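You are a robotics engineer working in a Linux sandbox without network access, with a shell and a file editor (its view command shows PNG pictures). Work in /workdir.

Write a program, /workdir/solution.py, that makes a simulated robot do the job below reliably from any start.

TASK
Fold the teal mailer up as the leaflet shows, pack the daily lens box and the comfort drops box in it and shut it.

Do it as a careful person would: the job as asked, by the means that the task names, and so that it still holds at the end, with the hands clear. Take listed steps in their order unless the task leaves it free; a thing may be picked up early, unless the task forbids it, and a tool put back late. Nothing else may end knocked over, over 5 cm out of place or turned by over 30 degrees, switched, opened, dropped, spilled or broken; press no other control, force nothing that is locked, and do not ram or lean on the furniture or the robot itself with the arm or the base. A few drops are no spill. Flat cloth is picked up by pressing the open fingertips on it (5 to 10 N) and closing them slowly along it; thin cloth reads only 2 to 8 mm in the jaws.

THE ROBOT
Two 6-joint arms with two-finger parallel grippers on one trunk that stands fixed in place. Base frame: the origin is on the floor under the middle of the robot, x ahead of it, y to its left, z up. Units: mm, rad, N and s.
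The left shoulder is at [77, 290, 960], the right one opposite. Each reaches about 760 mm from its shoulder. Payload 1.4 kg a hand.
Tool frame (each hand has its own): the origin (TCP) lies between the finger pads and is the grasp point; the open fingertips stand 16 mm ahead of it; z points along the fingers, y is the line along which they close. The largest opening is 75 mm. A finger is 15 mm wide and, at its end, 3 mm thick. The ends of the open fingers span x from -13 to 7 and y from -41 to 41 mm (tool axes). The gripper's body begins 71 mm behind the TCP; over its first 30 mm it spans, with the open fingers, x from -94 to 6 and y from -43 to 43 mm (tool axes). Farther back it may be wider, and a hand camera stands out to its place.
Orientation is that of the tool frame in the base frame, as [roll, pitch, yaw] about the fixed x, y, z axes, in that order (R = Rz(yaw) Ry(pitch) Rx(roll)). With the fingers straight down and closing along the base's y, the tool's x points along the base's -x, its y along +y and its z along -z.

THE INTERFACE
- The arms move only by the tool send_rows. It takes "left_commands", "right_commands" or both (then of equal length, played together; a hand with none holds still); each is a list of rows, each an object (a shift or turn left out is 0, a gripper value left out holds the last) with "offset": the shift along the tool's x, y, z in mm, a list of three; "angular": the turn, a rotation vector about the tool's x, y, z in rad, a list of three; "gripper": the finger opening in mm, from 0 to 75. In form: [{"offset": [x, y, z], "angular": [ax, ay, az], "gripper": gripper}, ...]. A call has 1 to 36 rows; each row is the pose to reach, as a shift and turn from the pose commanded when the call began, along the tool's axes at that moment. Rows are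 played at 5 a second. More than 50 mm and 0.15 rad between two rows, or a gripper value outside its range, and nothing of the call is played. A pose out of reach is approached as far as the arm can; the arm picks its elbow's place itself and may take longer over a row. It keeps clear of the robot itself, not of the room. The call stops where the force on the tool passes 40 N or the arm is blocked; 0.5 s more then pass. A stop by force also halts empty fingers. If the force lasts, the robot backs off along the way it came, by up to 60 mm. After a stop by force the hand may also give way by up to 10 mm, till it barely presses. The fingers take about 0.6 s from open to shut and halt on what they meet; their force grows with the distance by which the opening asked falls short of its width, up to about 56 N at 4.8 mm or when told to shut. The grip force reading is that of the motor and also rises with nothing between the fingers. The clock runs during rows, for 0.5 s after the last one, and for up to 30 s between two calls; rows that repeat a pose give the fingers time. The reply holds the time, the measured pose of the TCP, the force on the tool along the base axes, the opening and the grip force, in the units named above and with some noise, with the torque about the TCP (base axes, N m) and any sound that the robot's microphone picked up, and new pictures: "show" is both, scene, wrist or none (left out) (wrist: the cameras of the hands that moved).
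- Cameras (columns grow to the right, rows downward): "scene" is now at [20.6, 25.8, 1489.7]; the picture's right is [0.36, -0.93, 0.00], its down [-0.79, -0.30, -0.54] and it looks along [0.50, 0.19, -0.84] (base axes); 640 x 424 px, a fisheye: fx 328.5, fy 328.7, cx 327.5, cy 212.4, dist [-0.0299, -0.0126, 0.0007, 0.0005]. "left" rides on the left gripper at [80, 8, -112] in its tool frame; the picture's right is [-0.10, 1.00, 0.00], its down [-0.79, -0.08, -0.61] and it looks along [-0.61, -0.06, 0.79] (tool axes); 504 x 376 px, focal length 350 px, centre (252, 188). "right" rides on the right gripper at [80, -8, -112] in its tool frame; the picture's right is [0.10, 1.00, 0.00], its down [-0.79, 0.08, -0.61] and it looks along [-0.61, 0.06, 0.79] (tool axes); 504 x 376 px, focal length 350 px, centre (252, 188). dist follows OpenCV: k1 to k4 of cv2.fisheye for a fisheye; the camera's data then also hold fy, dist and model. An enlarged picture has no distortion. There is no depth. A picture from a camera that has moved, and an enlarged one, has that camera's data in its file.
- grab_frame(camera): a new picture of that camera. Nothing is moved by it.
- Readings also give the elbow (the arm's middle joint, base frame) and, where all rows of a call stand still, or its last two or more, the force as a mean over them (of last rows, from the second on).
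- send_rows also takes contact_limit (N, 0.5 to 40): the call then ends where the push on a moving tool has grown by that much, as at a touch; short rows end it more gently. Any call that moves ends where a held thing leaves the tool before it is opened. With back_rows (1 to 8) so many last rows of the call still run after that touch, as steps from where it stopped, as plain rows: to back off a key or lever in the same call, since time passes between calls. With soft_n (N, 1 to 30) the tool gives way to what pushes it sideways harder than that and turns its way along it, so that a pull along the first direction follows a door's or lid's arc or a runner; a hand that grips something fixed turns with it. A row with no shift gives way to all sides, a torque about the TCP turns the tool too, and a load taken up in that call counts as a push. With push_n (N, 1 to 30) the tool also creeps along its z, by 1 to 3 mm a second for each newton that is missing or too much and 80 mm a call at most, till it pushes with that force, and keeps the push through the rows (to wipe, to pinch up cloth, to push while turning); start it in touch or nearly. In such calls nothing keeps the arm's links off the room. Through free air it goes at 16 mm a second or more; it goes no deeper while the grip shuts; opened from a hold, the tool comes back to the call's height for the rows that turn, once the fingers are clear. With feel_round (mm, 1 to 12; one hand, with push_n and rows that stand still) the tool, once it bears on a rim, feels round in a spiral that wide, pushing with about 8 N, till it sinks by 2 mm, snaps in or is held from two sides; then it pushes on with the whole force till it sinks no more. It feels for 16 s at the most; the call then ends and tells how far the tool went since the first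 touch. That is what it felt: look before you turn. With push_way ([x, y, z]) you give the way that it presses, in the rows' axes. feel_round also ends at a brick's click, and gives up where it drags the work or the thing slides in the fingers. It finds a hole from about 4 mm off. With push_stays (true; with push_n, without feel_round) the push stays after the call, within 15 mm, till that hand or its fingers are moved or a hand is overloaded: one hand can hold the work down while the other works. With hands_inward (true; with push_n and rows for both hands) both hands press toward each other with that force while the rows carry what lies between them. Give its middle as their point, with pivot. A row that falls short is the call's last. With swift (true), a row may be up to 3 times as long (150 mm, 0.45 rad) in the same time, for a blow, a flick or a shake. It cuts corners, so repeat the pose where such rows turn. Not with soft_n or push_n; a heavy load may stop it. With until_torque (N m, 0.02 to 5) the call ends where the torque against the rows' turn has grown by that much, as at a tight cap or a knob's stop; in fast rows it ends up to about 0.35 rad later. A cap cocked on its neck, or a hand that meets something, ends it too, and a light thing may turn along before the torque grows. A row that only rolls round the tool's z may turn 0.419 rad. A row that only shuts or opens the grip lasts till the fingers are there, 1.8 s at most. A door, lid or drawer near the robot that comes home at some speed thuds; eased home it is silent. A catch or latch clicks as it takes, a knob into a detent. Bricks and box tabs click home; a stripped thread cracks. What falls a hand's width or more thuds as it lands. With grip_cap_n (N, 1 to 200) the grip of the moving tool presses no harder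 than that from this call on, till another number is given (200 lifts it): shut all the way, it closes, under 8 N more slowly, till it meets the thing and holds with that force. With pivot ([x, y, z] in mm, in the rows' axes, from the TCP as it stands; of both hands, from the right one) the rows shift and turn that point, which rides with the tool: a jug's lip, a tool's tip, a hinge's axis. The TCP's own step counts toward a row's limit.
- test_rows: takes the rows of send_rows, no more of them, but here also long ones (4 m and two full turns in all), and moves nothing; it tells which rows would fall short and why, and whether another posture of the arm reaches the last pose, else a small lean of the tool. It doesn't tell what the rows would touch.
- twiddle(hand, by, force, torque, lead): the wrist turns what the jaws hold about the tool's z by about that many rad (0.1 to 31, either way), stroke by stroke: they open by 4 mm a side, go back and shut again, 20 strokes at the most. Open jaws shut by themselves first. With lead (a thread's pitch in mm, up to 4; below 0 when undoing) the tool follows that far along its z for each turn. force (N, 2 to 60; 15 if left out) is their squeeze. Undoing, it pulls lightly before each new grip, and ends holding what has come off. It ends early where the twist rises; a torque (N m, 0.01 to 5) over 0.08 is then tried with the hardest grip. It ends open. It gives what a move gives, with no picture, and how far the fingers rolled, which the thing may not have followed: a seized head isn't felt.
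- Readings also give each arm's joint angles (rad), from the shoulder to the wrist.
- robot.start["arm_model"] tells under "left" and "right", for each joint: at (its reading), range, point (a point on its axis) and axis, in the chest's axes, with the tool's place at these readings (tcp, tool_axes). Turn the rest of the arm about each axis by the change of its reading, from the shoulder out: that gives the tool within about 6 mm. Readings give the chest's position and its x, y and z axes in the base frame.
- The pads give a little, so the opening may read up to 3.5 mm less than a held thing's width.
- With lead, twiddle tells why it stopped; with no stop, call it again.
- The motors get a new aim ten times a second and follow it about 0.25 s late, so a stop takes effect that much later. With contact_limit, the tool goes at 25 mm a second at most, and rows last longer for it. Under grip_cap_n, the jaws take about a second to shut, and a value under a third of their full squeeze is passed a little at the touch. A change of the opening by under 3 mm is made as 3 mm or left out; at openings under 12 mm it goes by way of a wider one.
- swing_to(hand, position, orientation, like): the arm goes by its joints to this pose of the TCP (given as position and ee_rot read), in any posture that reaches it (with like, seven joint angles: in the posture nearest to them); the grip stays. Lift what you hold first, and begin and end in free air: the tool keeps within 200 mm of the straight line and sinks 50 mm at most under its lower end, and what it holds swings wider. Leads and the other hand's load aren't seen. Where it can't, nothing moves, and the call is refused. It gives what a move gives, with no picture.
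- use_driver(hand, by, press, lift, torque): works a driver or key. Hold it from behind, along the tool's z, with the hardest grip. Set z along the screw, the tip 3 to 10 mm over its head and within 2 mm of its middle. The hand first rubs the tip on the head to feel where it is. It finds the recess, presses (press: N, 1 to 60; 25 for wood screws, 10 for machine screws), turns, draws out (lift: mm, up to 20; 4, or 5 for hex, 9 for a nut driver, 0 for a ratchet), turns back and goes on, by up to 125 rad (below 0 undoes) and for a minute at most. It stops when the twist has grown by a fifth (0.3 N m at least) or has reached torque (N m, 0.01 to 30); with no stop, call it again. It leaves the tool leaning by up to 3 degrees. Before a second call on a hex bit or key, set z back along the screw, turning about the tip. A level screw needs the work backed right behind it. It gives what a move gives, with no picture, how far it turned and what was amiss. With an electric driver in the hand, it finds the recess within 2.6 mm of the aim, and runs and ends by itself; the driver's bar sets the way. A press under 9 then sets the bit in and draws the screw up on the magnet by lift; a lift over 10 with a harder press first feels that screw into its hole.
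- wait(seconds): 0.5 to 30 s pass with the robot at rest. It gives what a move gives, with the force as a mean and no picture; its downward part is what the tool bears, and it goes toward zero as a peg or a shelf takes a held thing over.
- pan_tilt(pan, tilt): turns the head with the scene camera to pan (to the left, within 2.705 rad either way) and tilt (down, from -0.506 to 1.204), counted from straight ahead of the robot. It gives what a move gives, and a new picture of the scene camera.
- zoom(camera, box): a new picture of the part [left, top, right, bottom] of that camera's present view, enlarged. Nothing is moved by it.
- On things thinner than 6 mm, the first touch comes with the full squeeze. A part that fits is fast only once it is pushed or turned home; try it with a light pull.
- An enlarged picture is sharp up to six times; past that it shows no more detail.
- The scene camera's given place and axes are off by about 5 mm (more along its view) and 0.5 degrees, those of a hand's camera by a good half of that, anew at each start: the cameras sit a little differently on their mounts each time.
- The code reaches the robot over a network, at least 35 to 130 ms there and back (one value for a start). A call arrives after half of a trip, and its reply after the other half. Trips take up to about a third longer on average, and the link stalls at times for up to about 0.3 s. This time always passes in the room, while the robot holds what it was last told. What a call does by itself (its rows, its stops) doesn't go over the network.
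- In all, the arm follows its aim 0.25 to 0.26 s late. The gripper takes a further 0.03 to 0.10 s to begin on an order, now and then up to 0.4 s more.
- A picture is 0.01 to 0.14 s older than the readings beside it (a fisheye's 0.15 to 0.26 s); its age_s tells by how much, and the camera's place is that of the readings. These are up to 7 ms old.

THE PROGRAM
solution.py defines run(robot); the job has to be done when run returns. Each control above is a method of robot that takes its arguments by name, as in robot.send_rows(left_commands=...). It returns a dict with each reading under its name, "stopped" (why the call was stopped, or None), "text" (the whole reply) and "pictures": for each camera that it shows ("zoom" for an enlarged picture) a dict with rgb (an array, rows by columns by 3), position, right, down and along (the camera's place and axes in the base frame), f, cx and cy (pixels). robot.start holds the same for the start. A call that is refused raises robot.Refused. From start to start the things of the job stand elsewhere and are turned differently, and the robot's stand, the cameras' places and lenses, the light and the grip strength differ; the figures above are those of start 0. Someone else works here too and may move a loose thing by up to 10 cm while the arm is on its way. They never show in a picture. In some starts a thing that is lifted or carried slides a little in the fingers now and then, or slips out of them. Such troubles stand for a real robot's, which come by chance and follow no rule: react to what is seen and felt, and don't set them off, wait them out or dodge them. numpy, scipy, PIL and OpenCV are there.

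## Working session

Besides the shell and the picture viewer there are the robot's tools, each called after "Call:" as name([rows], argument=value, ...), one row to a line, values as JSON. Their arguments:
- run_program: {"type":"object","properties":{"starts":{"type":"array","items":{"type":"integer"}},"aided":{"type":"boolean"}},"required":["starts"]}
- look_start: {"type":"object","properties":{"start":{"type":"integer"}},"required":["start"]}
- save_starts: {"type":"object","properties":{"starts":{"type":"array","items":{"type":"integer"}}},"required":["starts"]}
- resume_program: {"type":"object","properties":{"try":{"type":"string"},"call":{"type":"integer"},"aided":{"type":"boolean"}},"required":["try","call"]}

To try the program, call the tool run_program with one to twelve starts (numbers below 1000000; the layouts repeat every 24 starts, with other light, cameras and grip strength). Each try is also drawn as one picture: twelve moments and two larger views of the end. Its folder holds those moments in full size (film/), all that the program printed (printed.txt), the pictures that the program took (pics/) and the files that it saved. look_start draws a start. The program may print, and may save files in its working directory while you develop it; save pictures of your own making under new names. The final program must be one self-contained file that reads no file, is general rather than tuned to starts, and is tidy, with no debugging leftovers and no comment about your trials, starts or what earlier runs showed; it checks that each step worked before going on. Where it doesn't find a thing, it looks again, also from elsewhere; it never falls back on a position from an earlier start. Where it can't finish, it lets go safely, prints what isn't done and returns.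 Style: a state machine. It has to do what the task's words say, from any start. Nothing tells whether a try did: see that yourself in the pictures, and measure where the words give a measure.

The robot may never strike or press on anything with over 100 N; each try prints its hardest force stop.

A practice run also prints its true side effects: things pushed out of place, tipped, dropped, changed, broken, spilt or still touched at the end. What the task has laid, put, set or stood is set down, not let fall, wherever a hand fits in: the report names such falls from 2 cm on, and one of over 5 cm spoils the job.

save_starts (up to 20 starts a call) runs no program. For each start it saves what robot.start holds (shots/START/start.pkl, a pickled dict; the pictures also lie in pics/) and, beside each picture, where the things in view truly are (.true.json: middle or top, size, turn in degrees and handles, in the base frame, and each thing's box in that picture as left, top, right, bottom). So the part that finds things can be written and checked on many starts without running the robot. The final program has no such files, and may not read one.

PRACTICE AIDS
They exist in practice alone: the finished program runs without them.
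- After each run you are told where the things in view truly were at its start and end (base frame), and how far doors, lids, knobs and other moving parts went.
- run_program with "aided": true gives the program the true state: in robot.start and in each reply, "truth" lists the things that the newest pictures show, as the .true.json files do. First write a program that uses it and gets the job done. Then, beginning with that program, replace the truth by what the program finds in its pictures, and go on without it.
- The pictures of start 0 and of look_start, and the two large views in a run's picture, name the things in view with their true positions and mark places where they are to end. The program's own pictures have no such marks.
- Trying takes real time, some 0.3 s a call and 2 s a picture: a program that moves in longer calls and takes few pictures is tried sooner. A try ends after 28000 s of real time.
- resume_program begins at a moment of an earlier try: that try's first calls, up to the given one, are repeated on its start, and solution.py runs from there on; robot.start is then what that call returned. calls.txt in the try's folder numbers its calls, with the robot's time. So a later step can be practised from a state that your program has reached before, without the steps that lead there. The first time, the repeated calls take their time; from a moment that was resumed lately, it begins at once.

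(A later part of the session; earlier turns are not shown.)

```bash
cd /workdir; cat src/20_blank.py src/30_rig.py
```

```text
# ---------------------------------------------------------------- the mailer

CARD = 3.0
Panel = namedtuple('Panel', 'parent pivot axis outline')


def arc(u, v, radius, start, end):
    return [(u + radius * cosd(a), v + radius * sind(a)) for a in np.linspace(start, end, 6)]


def oblong(u0, u1, v0, v1):
    return [(u0, v0), (u1, v0), (u1, v1), (u0, v1)]


def die_cut():
    """The panels of the flat blank, parents first. A crease's angle grows as its panel folds up."""
    tuck = [(219.5, -72), *arc(255.5, -52, 20, -90, 0), *arc(255.5, 52, 20, 0, 90), (219.5, 72)]
    front = [(-54, -85), (-54, 85), (-116, 85), *arc(-116, 0, 11, 90, -90), (-116, -85)]
    ear = np.array([(56.5, 85), (114.5, 85), (113, 110), (98, 134), (60, 134), (56.5, 130)])
    inner = [(-51, 158.4), (51, 158.4), (47.5, 217.5), (-47.5, 217.5)]
    wing = [(118, 76.5), (212, 76.5), (194, 130), (161, 130), (140, 116), (129, 106), (123, 97), (120, 88)]
    panels = {'base': (None, (0, 0), Z, oblong(-54, 54, -88, 88)),
              'front': ('base', (-54, 0), Y, front),
              'back': ('base', (54, 0), -Y, oblong(54, 117.5, -85, 85)),
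              'lid': ('back', (117.5, 0), -Y, oblong(117.5, 219.5, -76.5, 76.5)),
              'tuck': ('lid', (219.5, 0), -Y, tuck)}
    for side in (1, -1):
        for name, parent, v, outline in (('front ear', 'front', 85, ear * [-1, 1]), ('back ear', 'back', 85, ear),
                                         ('outer', 'base', 88, oblong(-54.5, 54.5, 88, 151.4)),
                                         ('top', ('outer', side), 151.4, oblong(-51, 51, 151.4, 158.4)),
                                         ('inner', ('top', side), 158.4, inner), ('wing', 'lid', 76.5, wing)):
            panels[name, side] = (parent, (0, side * v), side * X, np.array(outline) * [1, side])
    return {name: Panel(parent, np.array([*pivot, CARD / 2]), axis, np.array(outline, float))
            for name, (parent, pivot, axis, outline) in panels.items()}


PANELS = die_cut()


class Mailer:
    """Where the mailer is and how far each crease is folded."""

    def __init__(self, pose, angles=None):
        self.pose = pose
        self.angles = {name: 0.0 for name in PANELS if name != 'base'}
        self.angles.update(angles or {})

    def folded(self, angles):
        return Mailer(self.pose, {**self.angles, **angles})

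    def nudged(self, change, creases=()):
        """The mailer shifted (mm), turned about its origin (degrees) and with some creases folded further."""
        pose = Pose(self.pose.p + change[:3], rotation(np.radians(change[3:6])) @ self.pose.R)
        return Mailer(pose, {**self.angles, **{name: self.angles[name] + by for name, by in zip(creases, change[6:])}})

    def frames(self):
        """For each panel, the pose that takes places on the flat blank to where they are now."""
        frames = {'base': self.pose}
        for name, angle in self.angles.items():
            panel = PANELS[name]
            axes = turn(panel.axis, angle)
            frames[name] = frames[panel.parent].then(Pose(panel.pivot - axes @ panel.pivot, axes))
        return frames

    def corners(self):
        return np.vstack([frame.map(np.insert(PANELS[name].outline, 2, 0, axis=1)) for name, frame in self.frames().items()])

    def blocks(self):
        """The panels as blocks: the pose of the middle and the half sizes."""
        blocks = []
        for name, frame in self.frames().items():
            low, high = PANELS[name].outline.min(0), PANELS[name].outline.max(0)
            blocks.append((Pose(frame.at(*(low + high) / 2, CARD / 2), frame.R), [*(high - low) / 2, CARD / 2]))
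        return blocks


# ---------------------------------------------------------------- moving the hands

ROW_SHIFT, ROW_TURN, ROWS_A_CALL = 45.0, 0.14, 36
PARKED = placing(np.array([270.0, 460.0, 935.0]), leaning(0, 0, 200))
MOUNTING_PLATE = (Pose(np.array([40.0, 0.0, 880.0]), np.eye(3)), [112.0, 405.0, 13.0])

NO_PUSH = np.zeros(3)

# A place on a hand's way: the tool's true pose, the opening, and the force that the fingertips are to exert there.
Way = namedtuple('Way', 'pose grip push', defaults=(None, NO_PUSH))


class Hand:
    """One arm: what it reads, what it was told, and how far both are from where it truly is."""

    def __init__(self, name, side):
        self.name, self.side = name, side
        self.offsets = np.zeros(6)      # true joint angles less the readings, without the sag
        self.mount = None               # the pose of the hand's camera in the tool's frame
        self.trim = np.zeros(6)         # what has to be added to the joints' aims where the hand is now
        self.slack = np.zeros(6)        # the way, -1 to 1, in which each joint's friction was last taken up
        self.reading = self.command = self.aim = self.grip = self.width = self.force = None

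    def read(self, reply):
        self.reading = Pose(np.array(reply[self.name + '_position'], float),
                            Rotation.from_euler('xyz', reply[self.name + '_ee_rot']).as_matrix())
        self.width = reply[self.name + '_width']
        self.force = np.array(reply[self.name + '_contact_force'], float)

    def joints(self, pose):
        q = inverse(self.side, pose)
        if q is None:
            raise Trouble(f'a pose is out of the {self.name} arm\'s reach')
        return q

    def torques(self, q, push):
        """What the joints bear while the fingertips exert a force."""
        return joint_torques(q, [(6, right_arm(q)[1].at(TIP), push * [1, -self.side, 1])])

    def pose(self):
        """Where the tool truly is."""
        q = self.joints(self.reading)
        flex = 0 if self.aim is None else GEAR_SAG * self.torques(q, self.aim.push)
        return forward(self.side, q + self.offsets + sag(q) + flex)

    def lag(self):
        """From where the fingertips are to where they should be."""
        return self.aim.pose.at(TIP) - self.pose().at(TIP)

    def compliance(self):
        """The fingertips' give in mm per N."""
        q = self.joints(self.aim.pose)
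        levers = np.array([self.torques(q, way) for way in (X, Y, Z)])
        return 1000 * levers * (1 / STIFFNESS - GEAR_SAG) @ levers.T

    def wanted(self, way):
        """The joint aims that would hold the tool at this place on its way, but for friction."""
        q = self.joints(way.pose)
        return q - self.offsets - sag(q) + self.torques(q, way.push) * (1 / STIFFNESS - GEAR_SAG)

    def order(self, way):
        """The pose to command so that the tool truly comes to this place on its way."""
        wanted = self.wanted(way)
        self.slack = np.clip(self.slack + (wanted - self.wanted(self.aim)) / FRICTION_LAG, -1, 1)
        self.aim = way
        return forward(self.side, wanted + self.trim + self.slack * FRICTION_LAG)

    def forget(self):
        """Take the hand's aim to be where it is, as after a stop."""
        self.aim = None
        self.command, self.aim, self.trim, self.slack = self.reading, Way(self.pose()), np.zeros(6), np.zeros(6)


def given_pose(data):
    """The pose of a camera as its data tell it."""
    axes = Rotation.from_matrix(np.column_stack([data['right'], data['down'], data['along']])).as_matrix()
    return Pose(np.array(data['position'], float), axes)


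def rows_between(a, b, pace):
    distance, angle = a.gap(b)
    return max(1, int(np.ceil(max(distance / pace, angle / ROW_TURN))))


class Rig:
    """Moves the hands in true coordinates."""

    def __init__(self, robot):
        self.robot = robot
        self.left, self.right = Hand('left', 1), Hand('right', -1)
        self.hands = {1: self.left, -1: self.right}
        self.clicks = 0
        self.take(robot.start)
        for hand in self.hands.values():
            hand.forget()
            hand.grip = hand.width
            hand.mount = hand.reading.inverted().then(given_pose(robot.start['pictures'][hand.name]))

    def take(self, reply):
        self.reply = reply
        self.clicks += sum(line.count('click') for line in reply['text'].splitlines() if line.startswith('heard'))
        for hand in self.hands.values():
            hand.read(reply)
        return reply

    def play(self, rows, **options):
        """Sends rows {hand: [(commanded pose, opening), ...]}. Returns False if they were stopped."""
        for first in range(0, len(next(iter(rows.values()))), ROWS_A_CALL):
            call = {}
            for hand, poses in rows.items():
                call[hand.name + '_commands'] = [
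                    {'offset': hand.command.local(pose.p).tolist(), 'gripper': float(grip),
                     'angular': rotation_vector(hand.command.R.T @ pose.R).tolist()}
                    for pose, grip in poses[first:first + ROWS_A_CALL]]
            verdict = self.robot.test_rows(**call)['text']
            if 'fall short' in verdict:
                for hand in rows:
                    hand.aim = Way(hand.pose())
                raise Trouble('a move would fall short: ' + verdict[:300])
            reply = self.take(self.robot.send_rows(**call, **options))
            for hand, poses in rows.items():
                hand.command, hand.grip = poses[first:first + ROWS_A_CALL][-1]
            if reply['stopped']:
                for hand in self.hands.values():
                    hand.forget()
                return False
        return True

    def follow(self, paths, pace=ROW_SHIFT, hold=0, **options):
        """Takes hands along {hand: [Way, ...]} in step, at most pace mm a row, then holds for some rows."""
        for hand, path in paths.items():
            for way in path:
                hand.joints(way.pose)
        rows = {hand: [(hand.command, hand.grip)] for hand in paths}
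        for i in range(max(map(len, paths.values()))):
            ways = {hand: path[min(i, len(path) - 1)] for hand, path in paths.items()}
            starts = {hand: hand.aim for hand in paths}
            count = max(rows_between(starts[hand].pose, way.pose, pace) for hand, way in ways.items())
            for share in np.arange(1, count + 1) / count:
                orders = {hand: hand.order(blend(starts[hand], way, share)) for hand, way in ways.items()}
                parts = max(rows_between(rows[hand][-1][0], order, ROW_SHIFT + 4) for hand, order in orders.items())
                for hand, order in orders.items():
                    last, grip = rows[hand][-1]
                    grip = grip if ways[hand].grip is None else ways[hand].grip
                    rows[hand] += [(last.toward(order, (k + 1) / parts), grip) for k in range(parts)]
        return self.play({hand: poses[1:] + poses[-1:] * hold for hand, poses in rows.items()}, **options)

    def go(self, paths, **options):
        """As follow, but carries on where card only slid between the fingers; any other stop is trouble."""
        resting = {hand: [hand.aim] for hand in self.hands.values()}
        for _ in range(6):
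            if self.follow(paths, **options):
                return
            if 'left the tool' not in self.reply['stopped']:
                break
            paths = {**resting, **{hand: remainder(path, hand.aim.pose) for hand, path in paths.items()}}
        raise Trouble('a move was stopped: ' + self.reply['stopped'])

    def move(self, hand, pose, grip=None, push=NO_PUSH, **options):
        self.go({hand: [Way(pose, grip, push)]}, **options)

    def strive(self, hand, path, limit, stride=2, helper=None):
        """Takes a hand along a path against a load, pushing the harder the more it lags, up to a limit in N.

        The other hand does the same along the helper path, if there is one.
        """
        paths = {hand: path} if helper is None else {hand: path, self.hands[-hand.side]: helper}
        extras = {hand: np.zeros(3) for hand in paths}
        for first in range(0, len(path) + 2 * stride, stride):
            if first >= len(path) and all(np.linalg.norm(hand.lag()) < 1.5 for hand in paths):
                break
            legs = {hand: ways[min(first, len(path) - 1):first + stride] for hand, ways in paths.items()}
            self.go({hand: [way._replace(push=capped(way.push + extras[hand], limit)) for way in ways]
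                     for hand, ways in legs.items()})
            extras = {hand: hand.aim.push - ways[-1].push + 0.7 * np.linalg.solve(hand.compliance() + 0.8 * np.eye(3), hand.lag())
                      for hand, ways in legs.items()}

    def ease(self, hand, path, **options):
        """Takes a hand along a path while its push fades away."""
        shares = np.clip(np.linspace(1, -0.4, len(path)), 0, 1)
        self.go({hand: [way._replace(push=hand.aim.push * share) for way, share in zip(path, shares)]}, **options)

    def set_grip(self, hand, grip, **options):
        self.go({hand: [hand.aim._replace(grip=grip)]}, hold=2, **options)

    def settle(self, *hands, tolerance=0.8):
        """Takes out what the soft joints leave between the aim of free hands and their readings."""
        for _ in range(3):
            off = [hand for hand in hands if np.linalg.norm(hand.lag()) > tolerance]
            if not off:
                return
            for hand in off:
                error = hand.joints(hand.aim.pose) - hand.joints(hand.pose())
                slack = np.clip(hand.slack + 2 * error / FRICTION_LAG * (error * hand.slack < 0), -1, 1)
                hand.trim, hand.slack = np.clip(hand.trim + 0.8 * error, -0.03, 0.03), slack
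            self.go({hand: [hand.aim] for hand in off}, hold=1)

    def anchor(self, hand):
        """Commands the present aim of a free hand outright, so that the rows that follow start from a known pose."""
        hand.trim = np.zeros(6)
        order = hand.order(hand.aim)
        self.take(self.robot.swing_to(
            hand=hand.name, position=order.p.tolist(), orientation=Rotation.from_matrix(order.R).as_euler('xyz').tolist(),
            like=np.insert(hand.joints(order), 2, 0.0).tolist()))
        hand.command = order

    def wait(self, seconds):
        self.take(self.robot.wait(seconds=seconds))

    def clearance(self, hand, blocks):
        """A function that gives the room round the arm at given joint angles."""
        other = self.hands[-hand.side]
        other_centres, other_radii = arm_balls(other.side, other.joints(other.aim.pose), other.grip)
        blocks = stacked([*blocks, MOUNTING_PLATE])

        def room(q, grip):
            centres, radii = arm_balls(hand.side, q, grip)
            apart = np.linalg.norm(centres[:, None] - other_centres, axis=2) - other_radii
            return (np.minimum.reduce([distances(blocks, centres), apart.min(1), centres[:, 2] - TABLE]) - radii).min()
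        return room

    def travel(self, hand, pose, blocks, grip=None):
        """Takes a hand to a pose by its joints, on a way that keeps clear of the blocks and the other arm."""
        grip = hand.grip if grip is None else grip
        route = plan_route(hand.side, hand.joints(hand.aim.pose), hand.joints(pose),
                           lambda q, room=self.clearance(hand, blocks): room(q, grip))
        if abs(grip - hand.grip) > 1 and grip < hand.grip:
            self.set_grip(hand, grip)
        hand.trim = np.zeros(6)
        self.go({hand: [Way(forward(hand.side, q), grip) for q in route]})


def stacked(blocks):
    """The middles, axes and half sizes of blocks, as arrays."""
    return [np.array(column) for column in zip(*((*pose, half) for pose, half in blocks))]


def distances(blocks, points):
    """How far each point is from the nearest of some stacked blocks."""
    middles, axes, halves = blocks
    return np.linalg.norm(np.maximum(np.abs((points - middles[:, None]) @ axes) - halves[:, None], 0), axis=2).min(0)


def capped(vector, limit):
    return vector * limit / max(np.linalg.norm(vector), limit)


def remainder(path, pose):
    """What is left of a path from its nearest place to a pose."""
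    return path[np.argmin([np.dot(pose.gap(way.pose), [1, 100]) for way in path]):]


def blend(a, b, share):
    return Way(a.pose.toward(b.pose, share), b.grip, a.push + share * (b.push - a.push))


def joint_steps(side, a, b, shift, angle):
    """Joint angles from a (left out) to b, so close that the tool moves by no more than shift and angle between them."""
    poses = [forward(side, a + (b - a) * share) for share in np.linspace(0, 1, 5)]
    steps = np.max([p.gap(q) for p, q in zip(poses, poses[1:])], axis=0) / [shift, angle]
    count = max(1, int(np.ceil(4 * steps.max())))
    return [a + (b - a) * (k + 1) / count for k in range(count)]


def plan_route(side, start, goal, room, margin=22.0):
    """Joint angles from start to goal, straight or by way of one or two postures, that leave room round the arm."""
    ends = [(forward(side, q), min(room(q), margin) - 2) for q in (start, goal)]

    def free(a, b):
        steps = joint_steps(side, a, b, 12, 0.07)
        for q in steps[len(steps) // 2::-4] + steps[::-1]:
            pose = forward(side, q)
            needed = min(near + 0.15 * np.dot(pose.gap(end), [1, 100]) for end, near in ends)
            if room(q) < min(margin, needed):
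                return False
        return True

    def vias():
        yield []
        random = np.random.default_rng(0)
        for spread in np.repeat(np.linspace(0.3, 1.6, 14), 30):
            posts = []
            for share in ([random.uniform(0.1, 0.9)] if random.random() < 0.5 else [0.1, 0.9]):
                pose = forward(side, start + share * (goal - start))
                shift = (random.normal(size=3) * 60 + [0, 40 * side, 70]) * spread
                posts.append(inverse(side, Pose(pose.p + shift, rotation(random.normal(size=3) * 0.2 * spread) @ pose.R)))
            if all(q is not None and (q > JOINT_LOW + 0.08).all() and (q < JOINT_HIGH - 0.08).all() and room(q) > margin
                   for q in posts):
                yield posts

    for posts in vias():
        legs = list(zip([start, *posts], [*posts, goal]))
        if all(free(a, b) for a, b in legs):
            return [q for a, b in legs for q in joint_steps(side, a, b, ROW_SHIFT - 6, ROW_TURN - 0.025)]
    raise Trouble('no free way for the arm')
```

```bash
cd /workdir; cat src/40_vision.py src/50_eyes.py
```

```text
# ---------------------------------------------------------------- seeing

MAP_CORNER = np.array([-120, -222])


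def panel_map():
    """For each square millimetre of the flat blank, the index of its panel, or -1."""
    labels = np.full((444, 400), -1, np.int16)
    for index, panel in enumerate(PANELS.values()):
        cv2.fillPoly(labels, [np.round((panel.outline - MAP_CORNER) * 16).astype(np.int32)], index, shift=4)
    return labels


PANEL_MAP = panel_map()


def panel_at(points):
    columns, rows = np.clip(np.round(points[..., :2] - MAP_CORNER), 0, (399, 443)).astype(int).T
    return PANEL_MAP[rows, columns].T


def rim_pieces(length=6.0):
    """The panels' rims in short pieces: panel, middle, half its run, the way out, and whether it is a cut edge."""
    pieces = []
    for index, panel in enumerate(PANELS.values()):
        sense = np.sign(cv2.contourArea(panel.outline.astype(np.float32), oriented=True))
        for a, b in zip(panel.outline, np.roll(panel.outline, -1, axis=0)):
            count = max(1, round(np.linalg.norm(b - a) / length))
            run = np.array([*(b - a) / count, 0])
            out = sense * unit(cross(run, Z))
            for middle in np.array([*a, CARD / 2]) + run * (np.arange(count)[:, None] + 0.5):
                pieces.append((index, middle, run / 2, out, panel_at(middle + 1.2 * out) in (-1, index)))
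    return [np.array(column) for column in zip(*pieces)]


RIM_PANEL, RIM_MIDDLE, RIM_RUN, RIM_OUT, RIM_CUT = rim_pieces()


def sample(image, pixels):
    pixels = pixels.astype(np.float32).reshape(len(pixels), -1, 2)
    return cv2.remap(image, pixels, None, cv2.INTER_LINEAR, borderMode=cv2.BORDER_REPLICATE)


def fill(image, polygons, value):
    for polygon in np.round(np.clip(polygons, -4000, 4000) * 16).astype(np.int32):
        cv2.fillPoly(image, [polygon], value, shift=4)


class Picture:
    """A picture without distortion, with its colours taken relative to the grey table."""

    def __init__(self, data, pose):
        self.pose, self.f, self.centre = pose, data['f'], np.array([data['cx'], data['cy']])
        rgb = cv2.GaussianBlur(data['rgb'].astype(np.float32), (0, 0), 0.7)
        self.clear = np.ones(rgb.shape[:2], np.float32)
        grid = np.mgrid[0:rgb.shape[1]:8, 0:rgb.shape[0]:8].reshape(2, -1).T
        colours, ahead = rgb[grid[:, 1], grid[:, 0]], self.on_level(grid, TABLE)[:, 0]
        grey = (colours.min(1) > 0.6 * colours.max(1)) & (colours.min(1) > 45) & (ahead > 310) & (ahead < 750)
        self.rgb = rgb / (np.median(colours[grey], axis=0) if grey.sum() > 50 else np.float32(rgb.mean()))
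        red, green, blue = cv2.split(self.rgb)
        self.tint = np.minimum(green, 1.1 * blue) - red
        self.teal = np.clip((self.tint - 0.3 * green) / (green + 0.06) / 0.3, -1, 1)       # 0 where it is too dark to tell

    def project(self, points):
        local = self.pose.local(points)
        return self.centre + self.f * local[..., :2] / np.maximum(local[..., 2:], 1)

    def on_level(self, pixels, height):
        """Where the rays through some pixels come to a height."""
        rays = np.append((pixels - self.centre) / self.f, np.ones_like(pixels[..., :1]), axis=-1) @ self.pose.R.T
        return self.pose.p + rays * (height - self.pose.p[2]) / np.minimum(rays[..., 2:], -1e-3)

    def blank_out(self, centres, radii):
        """Marks what some balls may hide."""
        for pixel, depth, radius in zip(self.project(centres), self.pose.local(centres)[:, 2], radii):
            if depth > 2 * radius + 10:
                cv2.circle(self.clear, pixel.astype(int).tolist(), int(self.f * (radius + 8) / depth), 0, -1)


class Sight:
    """How the mailer would look in a picture: teal but for its cut edges."""

    def __init__(self, mailer, picture):
        self.picture, self.frames = picture, list(mailer.frames().values())
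        self.origins, self.axes = (np.array(column) for column in zip(*self.frames))
        self.middle, self.run, self.out, self.normal = (
            np.einsum('nij,nj->ni', self.axes[RIM_PANEL], vectors) for vectors in (RIM_MIDDLE, RIM_RUN, RIM_OUT, RIM_OUT * 0 + Z))
        self.middle += self.origins[RIM_PANEL]

    def in_view(self, points):
        """Which of the points on the rims no other panel hides."""
        eye = self.picture.pose.p
        eyes, rays = ((eye - self.origins)[:, None] @ self.axes), (points - eye) @ self.axes
        share = (CARD / 2 - eyes[..., 2]) / np.where(rays[..., 2] == 0, 1e-9, rays[..., 2])
        panels = np.arange(len(PANELS))[:, None]
        crossed = (panel_at(eyes + rays * share[..., None]) == panels) & (share > 0) & (share < 0.996)
        return ~(crossed & (panels != RIM_PANEL)).any(0)

    def facing(self, directions):
        return ((self.picture.pose.p - self.middle) * directions).sum(1) > 0

    def image(self):
        image = np.zeros(self.picture.teal.shape, np.float32)
        for frame, panel in zip(self.frames, PANELS.values()):
            faces = [np.insert(panel.outline, 2, level, axis=1) for level in (0, CARD)]
            fill(image, self.picture.project(frame.map(np.array(faces))), 1)
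        shown = RIM_CUT & self.facing(self.out) & self.in_view(self.middle)
        sides = [self.middle + along * self.run + up * self.normal for along, up in ((1, 1), (1, -1), (-1, -1), (-1, 1))]
        fill(image, self.picture.project(np.stack(sides, axis=1)[shown]), 0)
        return image

    def borders(self):
        """Where teal should end: panels, places on the flat blank, and the way out of the teal in the picture."""
        image, picture, found = self.image(), self.picture, []
        for face in (1, -1):
            points = self.middle + face * CARD / 2 * self.normal
            pixels = picture.project(points)
            run = picture.project(points + self.run) - pixels
            length = np.linalg.norm(run, axis=1, keepdims=True) + 1e-9
            across = run[:, ::-1] * [1, -1] / length
            step = sample(image, pixels - 1.8 * across) - sample(image, pixels + 1.8 * across)
            inside = ((pixels > 3) & (pixels < np.array(image.shape[::-1]) - 4)).all(1)
            keep = ((np.abs(step) > 0.6) & (length > 0.7) & (sample(picture.clear, pixels) > 0.99))[:, 0] & inside
            keep &= (self.facing(face * self.normal) | self.facing(self.out)) & self.in_view(points)
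            found.append((RIM_PANEL[keep], RIM_MIDDLE[keep] + face * CARD / 2 * Z, (across * np.sign(step))[keep]))
        return [np.concatenate(column) for column in zip(*found)]


def nearest_fall(image, pixels, ways, reach):
    """How far along each way the image falls most steeply, and by how much."""
    offsets = np.arange(-reach - 1, reach + 1.1, 0.5)
    profiles = sample(image, pixels[:, None] + offsets[:, None] * ways[:, None])
    falls, offsets, rows = profiles[:, :-4] - profiles[:, 4:], offsets[2:-2], np.arange(len(pixels))
    best = np.clip(np.argmax(falls * (1 - 0.4 * np.abs(offsets) / reach), axis=1), 1, len(offsets) - 2)
    before, top, after = (falls[rows, best + k] for k in (-1, 0, 1))
    return offsets[best] + 0.5 * np.clip(0.5 * (before - after) / np.minimum(before - 2 * top + after, -1e-3), -1, 1), top


def locate(mailer, picture, reach, turns):
    """The mailer slid by up to some pixels, and turned by one of some angles, to where it covers most teal."""
    def small(image):
        return cv2.resize(image, None, fx=0.25, fy=0.25, interpolation=cv2.INTER_AREA)

    evidence, choices = np.pad(small(picture.teal * picture.clear), reach // 4), []
    for angle in turns:
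        turned = mailer.nudged(np.array([0, 0, 0, 0, 0, angle]))
        _, score, _, place = cv2.minMaxLoc(cv2.matchTemplate(evidence, small(Sight(turned, picture).image()), cv2.TM_CCORR))
        choices.append((score, angle, 4 * (np.array(place) - reach // 4)))
    _, angle, shift = max(choices, key=lambda choice: choice[0])
    middle = np.mean([block[0].p for block in mailer.blocks()], axis=0)
    return mailer.nudged(np.array([*picture.on_level(picture.project(middle) + shift, middle[2]) - middle, 0, 0, angle]))


def scan_creases(mailer, picture, spans):
    """Tries each crease of {name: (least, most)} over its span, in turn, and keeps the angle that fits best."""
    evidence = cv2.GaussianBlur(picture.teal * picture.clear, (0, 0), 1.5) * (800 / picture.f) ** 2
    for name, span in spans.items():
        choices = [mailer.folded({name: angle}) for angle in steps(*span, 3.5)]
        mailer = max(choices, key=lambda choice, was=mailer.angles[name]: (
            np.vdot(Sight(choice, picture).image(), evidence) - 1.5 * abs(choice.angles[name] - was)))
    return mailer


def refine(mailer, picture, creases, leeway, reaches, sharp=False):
    """Draws the mailer's borders on to the picture's. Returns it, and the share of its borders that were found."""
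    change, leeway = np.zeros(6 + len(creases)), np.array([*leeway, *[6.0] * len(creases)])
    for reach in reaches:
        panels, places, ways = Sight(mailer.nudged(change, creases), picture).borders()
        if len(panels) < 20:
            return mailer, 0.0

        def pixels(change):
            origins, axes = (np.array(column)[panels] for column in zip(*mailer.nudged(change, creases).frames().values()))
            return picture.project(origins + np.einsum('nij,nj->ni', axes, places))

        here = pixels(change)
        gaps, falls = nearest_fall(3 * picture.tint if sharp else picture.teal, here, ways, reach)
        slopes = np.column_stack([((pixels(change + 0.1 * e) - here) * ways).sum(1) / 0.1 for e in np.eye(len(change))])
        step, scale = np.zeros(len(change)), max(reach / 4, 0.7)
        for _ in range(5):
            weights = (falls > 0.25) / (scale ** 2 + (gaps - slopes @ step) ** 2) / 4
            step = np.linalg.solve(slopes.T * weights @ slopes + np.diag(leeway ** -2.0), slopes.T * weights @ gaps - change / leeway ** 2)
        change = change + step
    return mailer.nudged(change, creases), np.mean((falls > 0.25) & (np.abs(gaps - slopes @ step) < 2))


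HEAD_TILT = 1.15
VIEW_RAY = np.array([-0.42, -0.04, 0.91])       # what the left hand's camera sees above the fingers, in tool axes
VIEWS_AN_ARM = 10

# One look at the flat blank from a hand: the joints' readings, and the camera's pose in the blank's frame.
Bearing = namedtuple('Bearing', 'hand joints blank camera')


class Eyes:
    """Takes pictures and places them in the frame in which the hands work."""

    def __init__(self, rig):
        self.rig, self.robot = rig, rig.robot
        self.fix = ORIGIN       # takes the scene camera from its given pose to its true one
        self.scene = rig.take(self.robot.pan_tilt(pan=0.0, tilt=HEAD_TILT))['pictures']['scene']

    def picture(self, data, pose):
        picture = Picture(data, pose)
        for hand in self.rig.hands.values():
            picture.blank_out(*arm_balls(hand.side, hand.joints(hand.pose()), max(hand.width, 0)))
        return picture

    def from_head(self, points, margin):
        """An enlarged picture of some points and of so many mm round them."""
        scene, local = self.scene, self.fix.then(given_pose(self.scene)).local(np.reshape(points, (-1, 3)))
        sideways = np.linalg.norm(local[:, :2], axis=1, keepdims=True) + 1e-9
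        pixels = [scene['cx'], scene['cy']] + scene['f'] * local[:, :2] / sideways * np.arctan2(sideways, local[:, 2:])
        middle = (pixels.min(0) + pixels.max(0)) / 2
        half = max(np.ptp(pixels, axis=0).max() / 2 + margin * scene['f'] / 750, 54)
        box = np.clip([middle - half, middle + half], 0, scene['rgb'].shape[1::-1])
        data = self.robot.zoom(camera='scene', box=box.ravel().tolist())['pictures']['zoom']
        return self.picture(data, self.fix.then(given_pose(data)))

    def from_hand(self, hand):
        data = self.robot.grab_frame(camera=hand.name)['pictures'][hand.name]
        return self.picture(data, hand.pose().then(hand.mount))

    def level(self, seen):
        """Corrects the scene camera so that a pose seen on the table comes to lie on it."""
        self.fix = levelled(seen).then(seen.inverted()).then(self.fix)

    def bearing(self, hand, blank):
        """Finds the flat blank in the picture of a hand that stands still. None if it does not show well."""
        picture, leeway = self.from_hand(hand), (25, 25, 20, 4, 4, 4)
        seen = locate(Mailer(blank), picture, 72, (-6, -3, 0, 3, 6))
        seen = refine(seen, picture, [], leeway, (24, 16, 10, 6), sharp=True)[0]
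        seen, share = refine(seen, picture, [], leeway, (4, 3, 3), sharp=True)
        if share > 0.8 and len(Sight(seen, picture).borders()[0]) > 90:
            return Bearing(hand, hand.joints(hand.reading), blank, seen.pose.inverted().then(picture.pose))
        return None

    def calibrate(self, bearings):
        """Finds the joints' offsets, the cameras' mounts and the scene camera's shift that explain the bearings."""
        first, centre = {hand: 12 * i for i, hand in enumerate(self.rig.hands.values())}, bearings[0].blank
        spread = np.array([*([0.03] * 6 + [3] * 3 + [0.006] * 3) * 2, 8, 8, 0.6])

        def unpack(x, hand):
            x = x[first[hand]:]
            return x[:6], Pose(x[6:9], rotation(x[9:12])).then(hand.mount)

        def shift(x):
            return centre.then(Pose(np.array([x[24], x[25], 0]), turn(Z, x[26]))).then(centre.inverted())

        def misfits(x):
            rows = []
            for hand, q, blank, camera in bearings:
                offsets, mount = unpack(x, hand)
                borne, seen = forward(hand.side, q + offsets + sag(q)), shift(x).then(blank).then(camera).then(mount.inverted())
                rows.append([*borne.at(TIP) - seen.at(TIP), *200 * rotation_vector(borne.R @ seen.R.T)])
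            return np.array(rows)

        x = spread * least_squares(lambda z: np.append(misfits(z * spread), 0.7 * z), np.zeros(27), loss='soft_l1').x
        misfit = np.median(np.linalg.norm(misfits(x)[:, :3], axis=1))
        for hand in first:
            hand.offsets, hand.mount = unpack(x, hand)
        self.fix = shift(x).then(self.fix)
        return misfit


def calibration_views(side, blank):
    """Poses from which a hand sees the flat blank well, with its joints set as differently as can be."""
    views = []
    for toward, tilt, camera, distance in combinations((-90, -45, 0, 90, 180), (0, 20, 35, 50), range(60, 241, 30), (280, 380)):
        pose = placing(np.zeros(3), leaning(toward, tilt, camera), np.array([80, 8, -112]) + distance * VIEW_RAY)
        steep, pose = (pose.R @ VIEW_RAY)[2] < -0.55, pose.mirrored(side).shifted(blank.at(50, 0, 0))
        if steep and joint_margin(side, pose) > 0.15:
            centres, radii = arm_balls(side, inverse(side, pose), 0)
            low, high = (centres - radii[:, None]).min(0), (centres + radii[:, None]).max(0)
            if low[2] > TABLE + 90 and low[0] > 130 and high[0] < blank.p[0] + 230 and max(-low[1] * side, -high[1] * side) < 330 \
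                    and (distances(stacked([MOUNTING_PLATE]), centres) - radii).min() > 60:
                views.append(inverse(side, pose))
    views, chosen = np.array(views), [0]
    while len(chosen) < min(VIEWS_AN_ARM, len(views)):
        chosen.append(np.argmax(np.linalg.norm(views[:, None] - views[chosen], axis=2).min(1)))
    return [forward(side, q) for q in sorted(views[chosen], key=lambda q: q[5])]
```

```bash
cd /workdir; cat src/60_job.py
```

```text
# ---------------------------------------------------------------- the job

OVERHANG = 28.0     # how far the flat front wall is to stand out over the table's edge
DRAG_GAIN = 1.12    # dragged card lags behind the fingertips
LID_REACH = 80.0    # how far from its crease the lid is pushed

# How the left hand leans (toward, tilt, camera) while it pushes an ear to 0, 40, 80, 115 and 150 degrees.
EAR_LEANS = {'back': ([-89, -88, -55, -42, -34], [57, 58, 62, 62, 60], [153, 161, 182, 184, 178]),
             'front': ([-76, -76, -88, -92, -94], [50, 50, 48, 48, 47], [72, 64, 72, 87, 95])}
# The same for a wing, from -30 degrees on.
WING_LEANS = ([-91, -75, -62, -43, -22, -17], [68, 72, 71, 66, 62, 62], [162, 160, 160, 160, 160, 160])

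Product = namedtuple('Product', 'name size side')
LENS = Product('daily lens box', (108, 52, 20), 1)
DROPS = Product('comfort drops box', (90, 45, 19), -1)


def back_way(angle):
    """Along the back wall from its crease, and square to its inner face, in the mailer's frame."""
    return X * cosd(angle) + Z * sind(angle), Z * cosd(angle) - X * sind(angle)


def front_way(angle):
    """Along the front wall from its crease, and square to its inner face, in the mailer's frame."""
    return Z * sind(angle) - X * cosd(angle), Z * cosd(angle) + X * sind(angle)


def outer_face(name, angles, u, v):
    """Where a place on a panel's outer face is in the mailer's frame at these angles, and which way is inward there."""
    frame = Mailer(ORIGIN, angles).frames()[name]
    return frame.at(u, v, 0), frame.R[:, 2]


def across_lid(tilt, lean=42):
    """Tool axes for the left hand closing across the lid's hinge, tilted toward the back and leaning inward."""
    return pointing([sind(tilt) * cosd(lean), -sind(lean), -cosd(tilt) * cosd(lean)], np.array([cosd(tilt), 0, sind(tilt)]))


class Job:
    def __init__(self, robot):
        self.rig = Rig(robot)
        self.left, self.right = self.rig.left, self.rig.right
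        self.mailer = self.edge = None
        self.around = []

    # ------------------------------------------------------------ moves that many steps share

    def placed(self, pose, side=1):
        """A pose given in the mailer's frame for its left half, taken to that side in the room."""
        return self.mailer.pose.then(pose.mirrored(side))

    def on_side(self, way, side):
        return Way(self.placed(way.pose, side), way.grip, self.way(way.push * [1, side, 1]))

    def way(self, *direction):
        return self.mailer.pose.R @ np.ravel(direction)

    def travel(self, hand, pose, grip=None):
        self.rig.travel(hand, pose, self.mailer.blocks() + self.around, grip)

    def park(self, *hands):
        for hand in hands or (self.left, self.right):
            self.travel(hand, PARKED.mirrored(hand.side))
            self.rig.anchor(hand)

    def hover(self, hand, pose, grip, height=22):
        """Brings a hand straight over a pose."""
        self.travel(hand, pose.shifted(Z * height), grip)

    def press(self, poses, newtons):
        """Sets hovering hands {hand: pose} down and presses."""
        self.rig.go({hand: [Way(pose.shifted(Z * 5))] for hand, pose in poses.items()}, pace=12)
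        self.rig.settle(*poses, tolerance=1.5)
        self.rig.go({hand: [Way(pose), Way(pose, push=-Z * newtons / 2), Way(pose, push=-Z * newtons)]
                     for hand, pose in poses.items()}, pace=4, hold=1)

    def lift(self, *hands, by=Z * 22):
        self.rig.go({hand: [Way(hand.aim.pose), Way(hand.aim.pose.shifted(by))] for hand in hands}, pace=15)

    def hold_down(self, hand, pose, grip, newtons):
        self.hover(hand, pose, grip)
        self.press({hand: pose}, newtons)

    # ------------------------------------------------------------ placing the blank

    def drag(self, goal):
        """Slides the blank toward a pose with a fingertip on each side wall."""
        spots = {hand: placing(np.array([0, 120, CARD]), leaning(0, 0, 180)) for hand in (self.left, self.right)}
        poses = {hand: self.placed(spot, hand.side) for hand, spot in spots.items()}
        for hand, pose in poses.items():
            self.hover(hand, pose, 0)
        self.press(poses, 8)
        stages = [self.mailer.pose.toward(goal, share) for share in np.linspace(0, DRAG_GAIN, 5)[1:]]
        pull = 3 * unit(goal.p - self.mailer.pose.p) - Z * 8
        self.rig.go({hand: [Way(stage.then(spot.mirrored(hand.side)), push=pull) for stage in stages]
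                     for hand, spot in spots.items()}, pace=8, hold=1)
        self.lift(*spots)
        self.mailer = Mailer(goal, self.mailer.angles)

    def bring_to_edge(self):
        goal = self.edge.shifted(self.edge.R[:, 0] * (116 - OVERHANG))
        for _ in range(5):
            self.look()
            off, skew = goal.local(self.mailer.pose.p), goal.gap(self.mailer.pose)[1]
            if abs(off[0]) < 2.5 and abs(off[1]) < 10 and skew < 0.03:
                return
            self.drag(goal)
        raise Trouble('the blank would not come to the table\'s edge')

    # ------------------------------------------------------------ back wall

    def under_lid(self, angle):
        """The left hand with its lower finger under the lid, which lies in line with the back wall."""
        along, inward = back_way(angle)
        axes, grip = pointing([0.18, -1, -0.3], -inward), np.interp(angle, [45, 105], [75, 30])
        return Way(self.placed(placing([54, 54, CARD / 2] + 120 * along - inward * CARD / 2, axes, (7, grip / 2, 16))), grip)

    def raise_back_wall(self):
        """Tips the blank over the table's edge to get a finger under the lid, then swings lid and back wall up."""
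        rig, left, right = self.rig, self.left, self.right
        tipper = self.placed(touching(np.array([-109, 25, CARD]), leaning(-90, 11, 90), -Z), -1)
        under = self.under_lid(7).pose
        outside = under.shifted(self.way(-18, 100, 6))
        self.hover(left, outside, 75, 30)
        self.hover(right, tipper, 0)
        rig.move(right, tipper.shifted(Z * 4), pace=10)
        rig.settle(right)
        rig.move(right, tipper.shifted(-Z * 4), push=-Z * 3, pace=2, hold=1)
        self.note('tipped')
        rig.go({left: [Way(outside), Way(under)]}, pace=20)
        self.note('under')
        self.lift(right, by=Z * 28)
        self.look()
        self.hold_down(right, self.placed(touching(np.array([-12, 8, CARD]), leaning(-25, 36, 72), -Z), -1), 0, 15)
        self.note('pressed')
        rig.go({left: [self.under_lid(angle) for angle in steps(7, 105, 5)]}, hold=3)
        self.note('rolled')
        rig.go({left: [self.under_lid(angle) for angle in steps(105, 36, 5)]})
        self.note('back')
        rig.move(left, left.aim.pose.shifted(self.way(-18, 110, 25)))
        self.lift(right, by=self.way(-15, 0, 20))
        self.mailer = self.mailer.folded({'back': 48})
        self.park()

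    def behind_lid(self, angle):
        along, inward = back_way(angle)
        spot = [54, 55, CARD / 2] + np.interp(angle, [45, 100], [115, 145]) * along - inward * CARD / 2
        return self.placed(touching(spot, leaning(-88, 62, -178), inward))

    def crease_back_wall(self):
        """Folds the back wall far over, so that it springs back to about upright."""
        rig, left, right = self.rig, self.left, self.right
        self.hold_down(right, self.placed(placing(np.array([0, 185, CARD]), leaning(-100, 29, -100)), -1), 75, 16)
        start = self.mailer.angles['back'] - 18
        self.travel(left, self.behind_lid(start).shifted(self.way(0, 100, 0)), 0)
        rig.move(left, self.behind_lid(start), pace=25)
        self.note('behind')
        rig.go({left: [Way(self.behind_lid(angle)) for angle in steps(start, 147, 5)]})
        self.note('over')
        rig.wait(12)
        rig.go({left: [Way(self.behind_lid(angle)) for angle in steps(147, 68, 5)]})
        self.note('sprung')
        rig.move(left, left.aim.pose.shifted(self.way(10, 100, 30)))
        self.lift(right)
        self.mailer = self.mailer.folded({'back': 81})
        self.park()

    # ------------------------------------------------------------ front wall

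    def outside_front(self, angle, push=0.0):
        """The right hand astride the front wall, its near finger against the wall's outer face."""
        tilt, lean, grip, depth = (np.interp(angle, [30, 60, 90, 120, 145], row) for row in (
            [30, 28, 20, 15, 10], [25, 30, 34, 36, 36], [75, 75, 50, 30, 30], [18, 18, 14, 10, 9]))
        along, inward = front_way(angle)
        down = X * sind(tilt) - Z * cosd(tilt)
        axes = pointing(down * cosd(lean) + Y * sind(lean), cross(Y, down))
        rim = [-54, -22, CARD / 2] + 62 * along - inward * CARD / 2
        tip = rim + depth * (down if angle < 90 - tilt else -along)
        return Way(self.placed(placing(tip, axes, (7, grip / 2, 16))), grip, self.way(inward * push))

    def crease_front_wall(self):
        """Hooks the overhanging front wall and folds it far over, so that it springs back to about upright."""
        rig, left, right = self.rig, self.left, self.right
        self.hold_down(left, self.placed(touching(np.array([17, 36, CARD]), leaning(-110, 39, 75), -Z)), 0, 25)
        hooked = self.outside_front(0).pose
        beside = hooked.shifted(self.way(-14, 0, 2))
        self.hover(right, beside, 75, 35)
        rig.go({right: [Way(beside), Way(hooked)]}, pace=8)
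        self.note('hooked')
        rig.go({left: [left.aim._replace(push=self.way(-3, 0, -25))],
                right: [self.outside_front(angle, min(angle / 6, 4)) for angle in steps(0, 50, 5)]})
        rig.strive(right, [self.outside_front(angle, 5) for angle in steps(55, 140, 5)], 13)
        self.note('140')
        rig.strive(right, [self.outside_front(angle)._replace(push=self.way(2, 0, -9)) for angle in steps(143, 150, 3)], 18)
        self.note('over')
        rig.wait(8)
        rig.ease(right, [self.outside_front(angle) for angle in steps(150, 140, 4)])
        rig.go({right: [self.outside_front(angle) for angle in steps(135, 75, 5)]})
        self.note('sprung')
        self.lift(right, by=self.way(-10, -10, 45))
        self.lift(left, by=self.way(0, 25, 25))
        self.mailer = self.mailer.folded({'front': 90})
        self.park()

    # ------------------------------------------------------------ ears

    def behind_ear(self, wall, side, angle, push=0.0):
        """The hand of that side with its fingertips against the outer face of an ear, low down."""
        axes = leaning(*(np.interp(angle, [0, 40, 80, 115, 150], row) for row in EAR_LEANS[wall]))
        end = 1 if wall == 'back' else -1
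        spot, inward = outer_face((wall + ' ear', 1), {(wall + ' ear', 1): max(angle, 0), wall: 82 if end > 0 else 87}, 69.5 * end + 1.5, 119)
        spot = spot + min(angle, 0) * np.array([-0.75 * end, 0, 0]) - Y * np.interp(angle, [-25, 0], [10, 0])
        return self.on_side(Way(touching(spot, axes, inward), 0, inward * push), side)

    def astride_front(self, side, angle):
        """The hand of that side with the front wall between its fingers."""
        frame = Mailer(ORIGIN, {'front': angle}).frames()['front']
        return self.placed(frame.then(placing(np.array([-80, 42, CARD / 2]), pointing([cosd(32), -sind(32), 0], Z))), side)

    def pinch_front(self, hand):
        astride = self.astride_front(hand.side, min(self.mailer.angles['front'], 88))
        self.travel(hand, astride.shifted(Z * 58), 36)
        self.rig.move(hand, astride.shifted(Z * 2), pace=15)
        self.rig.settle(hand)
        self.rig.set_grip(hand, 0)

    def bear_down(self, hand):
        """Sets the pinched mailer down with its front wall upright, and presses it on the table."""
        upright = self.astride_front(hand.side, 87)
        self.rig.go({hand: [Way(upright.shifted(Z * 3)), *(Way(upright, push=-Z * newtons) for newtons in (0, 10, 20))]}, pace=12)
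        self.mailer = self.mailer.folded({'front': 87})

    def let_go_front(self, hand):
        self.rig.go({hand: [Way(hand.aim.pose)]})
        self.rig.set_grip(hand, 30)
        self.lift(hand, by=Z * 58)

    def crease_ears(self, side):
        """Folds both ears of a side far in, so that they spring back to about square."""
        rig, worker, holder = self.rig, self.rig.hands[side], self.rig.hands[-side]
        self.pinch_front(holder)
        self.bear_down(holder)
        self.look()
        for wall in ('back', 'front'):
            first = min(self.mailer.angles[wall + ' ear', side], 0) - 25
            start = self.behind_ear(wall, side, first).pose
            self.travel(worker, start.shifted(self.way(0, 25 * side, 12)), 0)
            rig.move(worker, start, pace=15)
            self.note('behind')
            rig.go({worker: [self.behind_ear(wall, side, angle, np.clip(angle / 10, 0, 1.5)) for angle in steps(first, 20, 8)]})
            rig.strive(worker, [self.behind_ear(wall, side, angle, 2) for angle in steps(28, 152, 8)], 7, stride=3)
            self.note('over')
            rig.wait(6)
            rig.ease(worker, [self.behind_ear(wall, side, angle) for angle in steps(150, 60, 8)])
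            self.lift(worker, by=self.way(-8, 25 * side, 25))
            self.mailer = self.mailer.folded({(wall + ' ear', side): 85})
            self.note('sprung')
        self.let_go_front(holder)
        self.park()

    # ------------------------------------------------------------ side walls

    def astride_side(self, side, u, z, lean=43):
        """The hand of that side with the ears or the whole wall of that side between its fingers."""
        return self.placed(placing(np.array([u, 85, z]), pointing([sind(lean), 0, -cosd(lean)], Y), (7, 0, 16)), side)

    def clamp_ears(self, hand):
        """Takes both ears of a side in one grip and draws them down on the base, which sets both walls upright."""
        rig, side = self.rig, hand.side
        swing = 0.45 * max(92 - self.mailer.angles['back'], 0)
        self.travel(hand, self.astride_side(side, -5, 80), 40)
        rig.move(hand, self.astride_side(side, 8 + swing, 26), pace=15)
        rig.settle(hand)
        rig.set_grip(hand, 0, grip_cap_n=12)
        low = self.astride_side(side, 8, CARD)
        rig.go({hand: [Way(low.shifted(Z * 4), push=-Z * 4), Way(low, push=-Z * 9), Way(low, push=-Z * 14)]}, pace=6, hold=1)
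        rig.set_grip(hand, 0, grip_cap_n=200)

    def let_go_ears(self, hand):
        self.rig.go({hand: [Way(hand.aim.pose.shifted(Z * 2))]})
        self.rig.set_grip(hand, 24)
        self.lift(hand, by=self.way(-20, 0, 75))

    def rolling_side(self, side, fold, push=0.0):
        """The hand of that side on a side wall whose three creases are folded by so many degrees in all."""
        inward_lean, forward_lean, u = (np.interp(fold, [20, 50, 90, 120, 200, 250], row) for row in (
            [58, 52, 22, 0, 0, 0], [0, 0, 20, 35, 35, 43], [-30, -30, -22, -14, -12, 12]))
        axes = pointing([np.tan(np.radians(forward_lean)), -np.tan(np.radians(inward_lean)), -1], Y)
        over = max(fold - 90, 0)
        top = min(0.8 * over, 88)
        angles = {('outer', 1): min(fold, 90), ('top', 1): top, ('inner', 1): over - top}
        ramp = 103 - inward_lean
        if fold < ramp:
            rim, inward = outer_face(('inner', 1), angles, u, 218)
            spot = rim - 22 * (Y * cosd(ramp) + Z * sind(ramp))
        else:
            spot, inward = outer_face(('inner', 1), angles, u, np.interp(fold, [50, 100, 150, 195, 245], [196, 196, 180, 180, 203]))
        grip = np.interp(fold, [115, 165], [0, 44]) if fold < 180 else np.interp(fold, [180, 225, 270], [106, 96, 93]) - spot[1]
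        tip = (np.interp(fold, [90, 150], [1.5, 7]), -grip / 2 - np.interp(fold, [150, 210], [2.5, 0]), 16)
        return self.on_side(Way(placing(spot, axes, tip), grip, inward * push), side)

    def get_under_side(self, side, first):
        """Lifts the pinched mailer to get a fingertip under the flat side wall, and sets it down again."""
        rig, worker, holder = self.rig, self.rig.hands[side], self.rig.hands[-side]
        under = self.rolling_side(side, 20).pose
        outside = under.shifted(self.way(0, 40 * side, 8))
        self.hover(worker, outside, 0)
        raised = self.astride_front(-side, 72).shifted(Z * 85) if first else holder.aim.pose.shifted(Z * 50)
        rig.go({holder: [Way(holder.aim.pose), Way(raised)]}, pace=15)
        rig.go({worker: [Way(outside), Way(under)]}, pace=12)
        self.note('under')
        self.bear_down(holder)

    def seat_tabs(self, hand):
        """Squeezes a rolled wall until its tabs are over their slots, then leans the gripper's body on its top."""
        rig, side = self.rig, hand.side
        for z in (14, 12, 10):
            rig.move(hand, self.astride_side(side, 16, z), 30, pace=4)
            rig.set_grip(hand, 0)
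            rig.wait(1)
            self.note('shut')
            if hand.width < 11:
                break
        rig.clicks = 0
        rig.set_grip(hand, 0, grip_cap_n=10)
        rig.go({hand: [Way(self.astride_side(side, 18, 17, 47)), Way(self.astride_side(side, 21, 21, 52))]}, pace=2, hold=1)
        for z in steps(20, 8, 1.2):
            if rig.clicks >= 2 or hand.force[2] > 31:
                break
            rig.move(hand, self.astride_side(side, 21, z, 52), push=-Z * 8, hold=2)
        self.note('pressed')
        rig.move(hand, self.astride_side(side, 21, 20, 52))
        rig.set_grip(hand, 30, grip_cap_n=200)
        return rig.clicks >= 2

    def roll_side_wall(self, side, first):
        """Raises a side wall, rolls its inner half over the ears and squeezes its tabs into their slots."""
        rig, worker, holder = self.rig, self.rig.hands[side], self.rig.hands[-side]
        self.pinch_front(holder)
        self.get_under_side(side, first)
        self.look()
        rig.strive(worker, [self.rolling_side(side, fold, 2) for fold in steps(20, 90, 5)], 6, stride=4)
        self.note('90')
        rig.strive(worker, [self.rolling_side(side, fold, 5) for fold in steps(96, 180, 7)], 14)
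        self.note('180')
        if first:
            self.let_go_front(holder)
            self.look()
            self.clamp_ears(holder)
            self.look()
        rig.strive(worker, [self.rolling_side(side, fold)._replace(push=-Z * 6) for fold in steps(187, 215, 7)], 14)
        self.note('215')
        rig.ease(worker, [self.rolling_side(side, fold) for fold in steps(222, 250, 7)])
        self.note('250')
        print(self.seat_tabs(worker))
        self.lift(worker, by=self.way(-45, 0, 65))
        self.mailer = self.mailer.folded({(name, side): 90 for name in ('outer', 'top', 'inner')})
        (self.let_go_ears if first else self.let_go_front)(holder)
        self.park()
```

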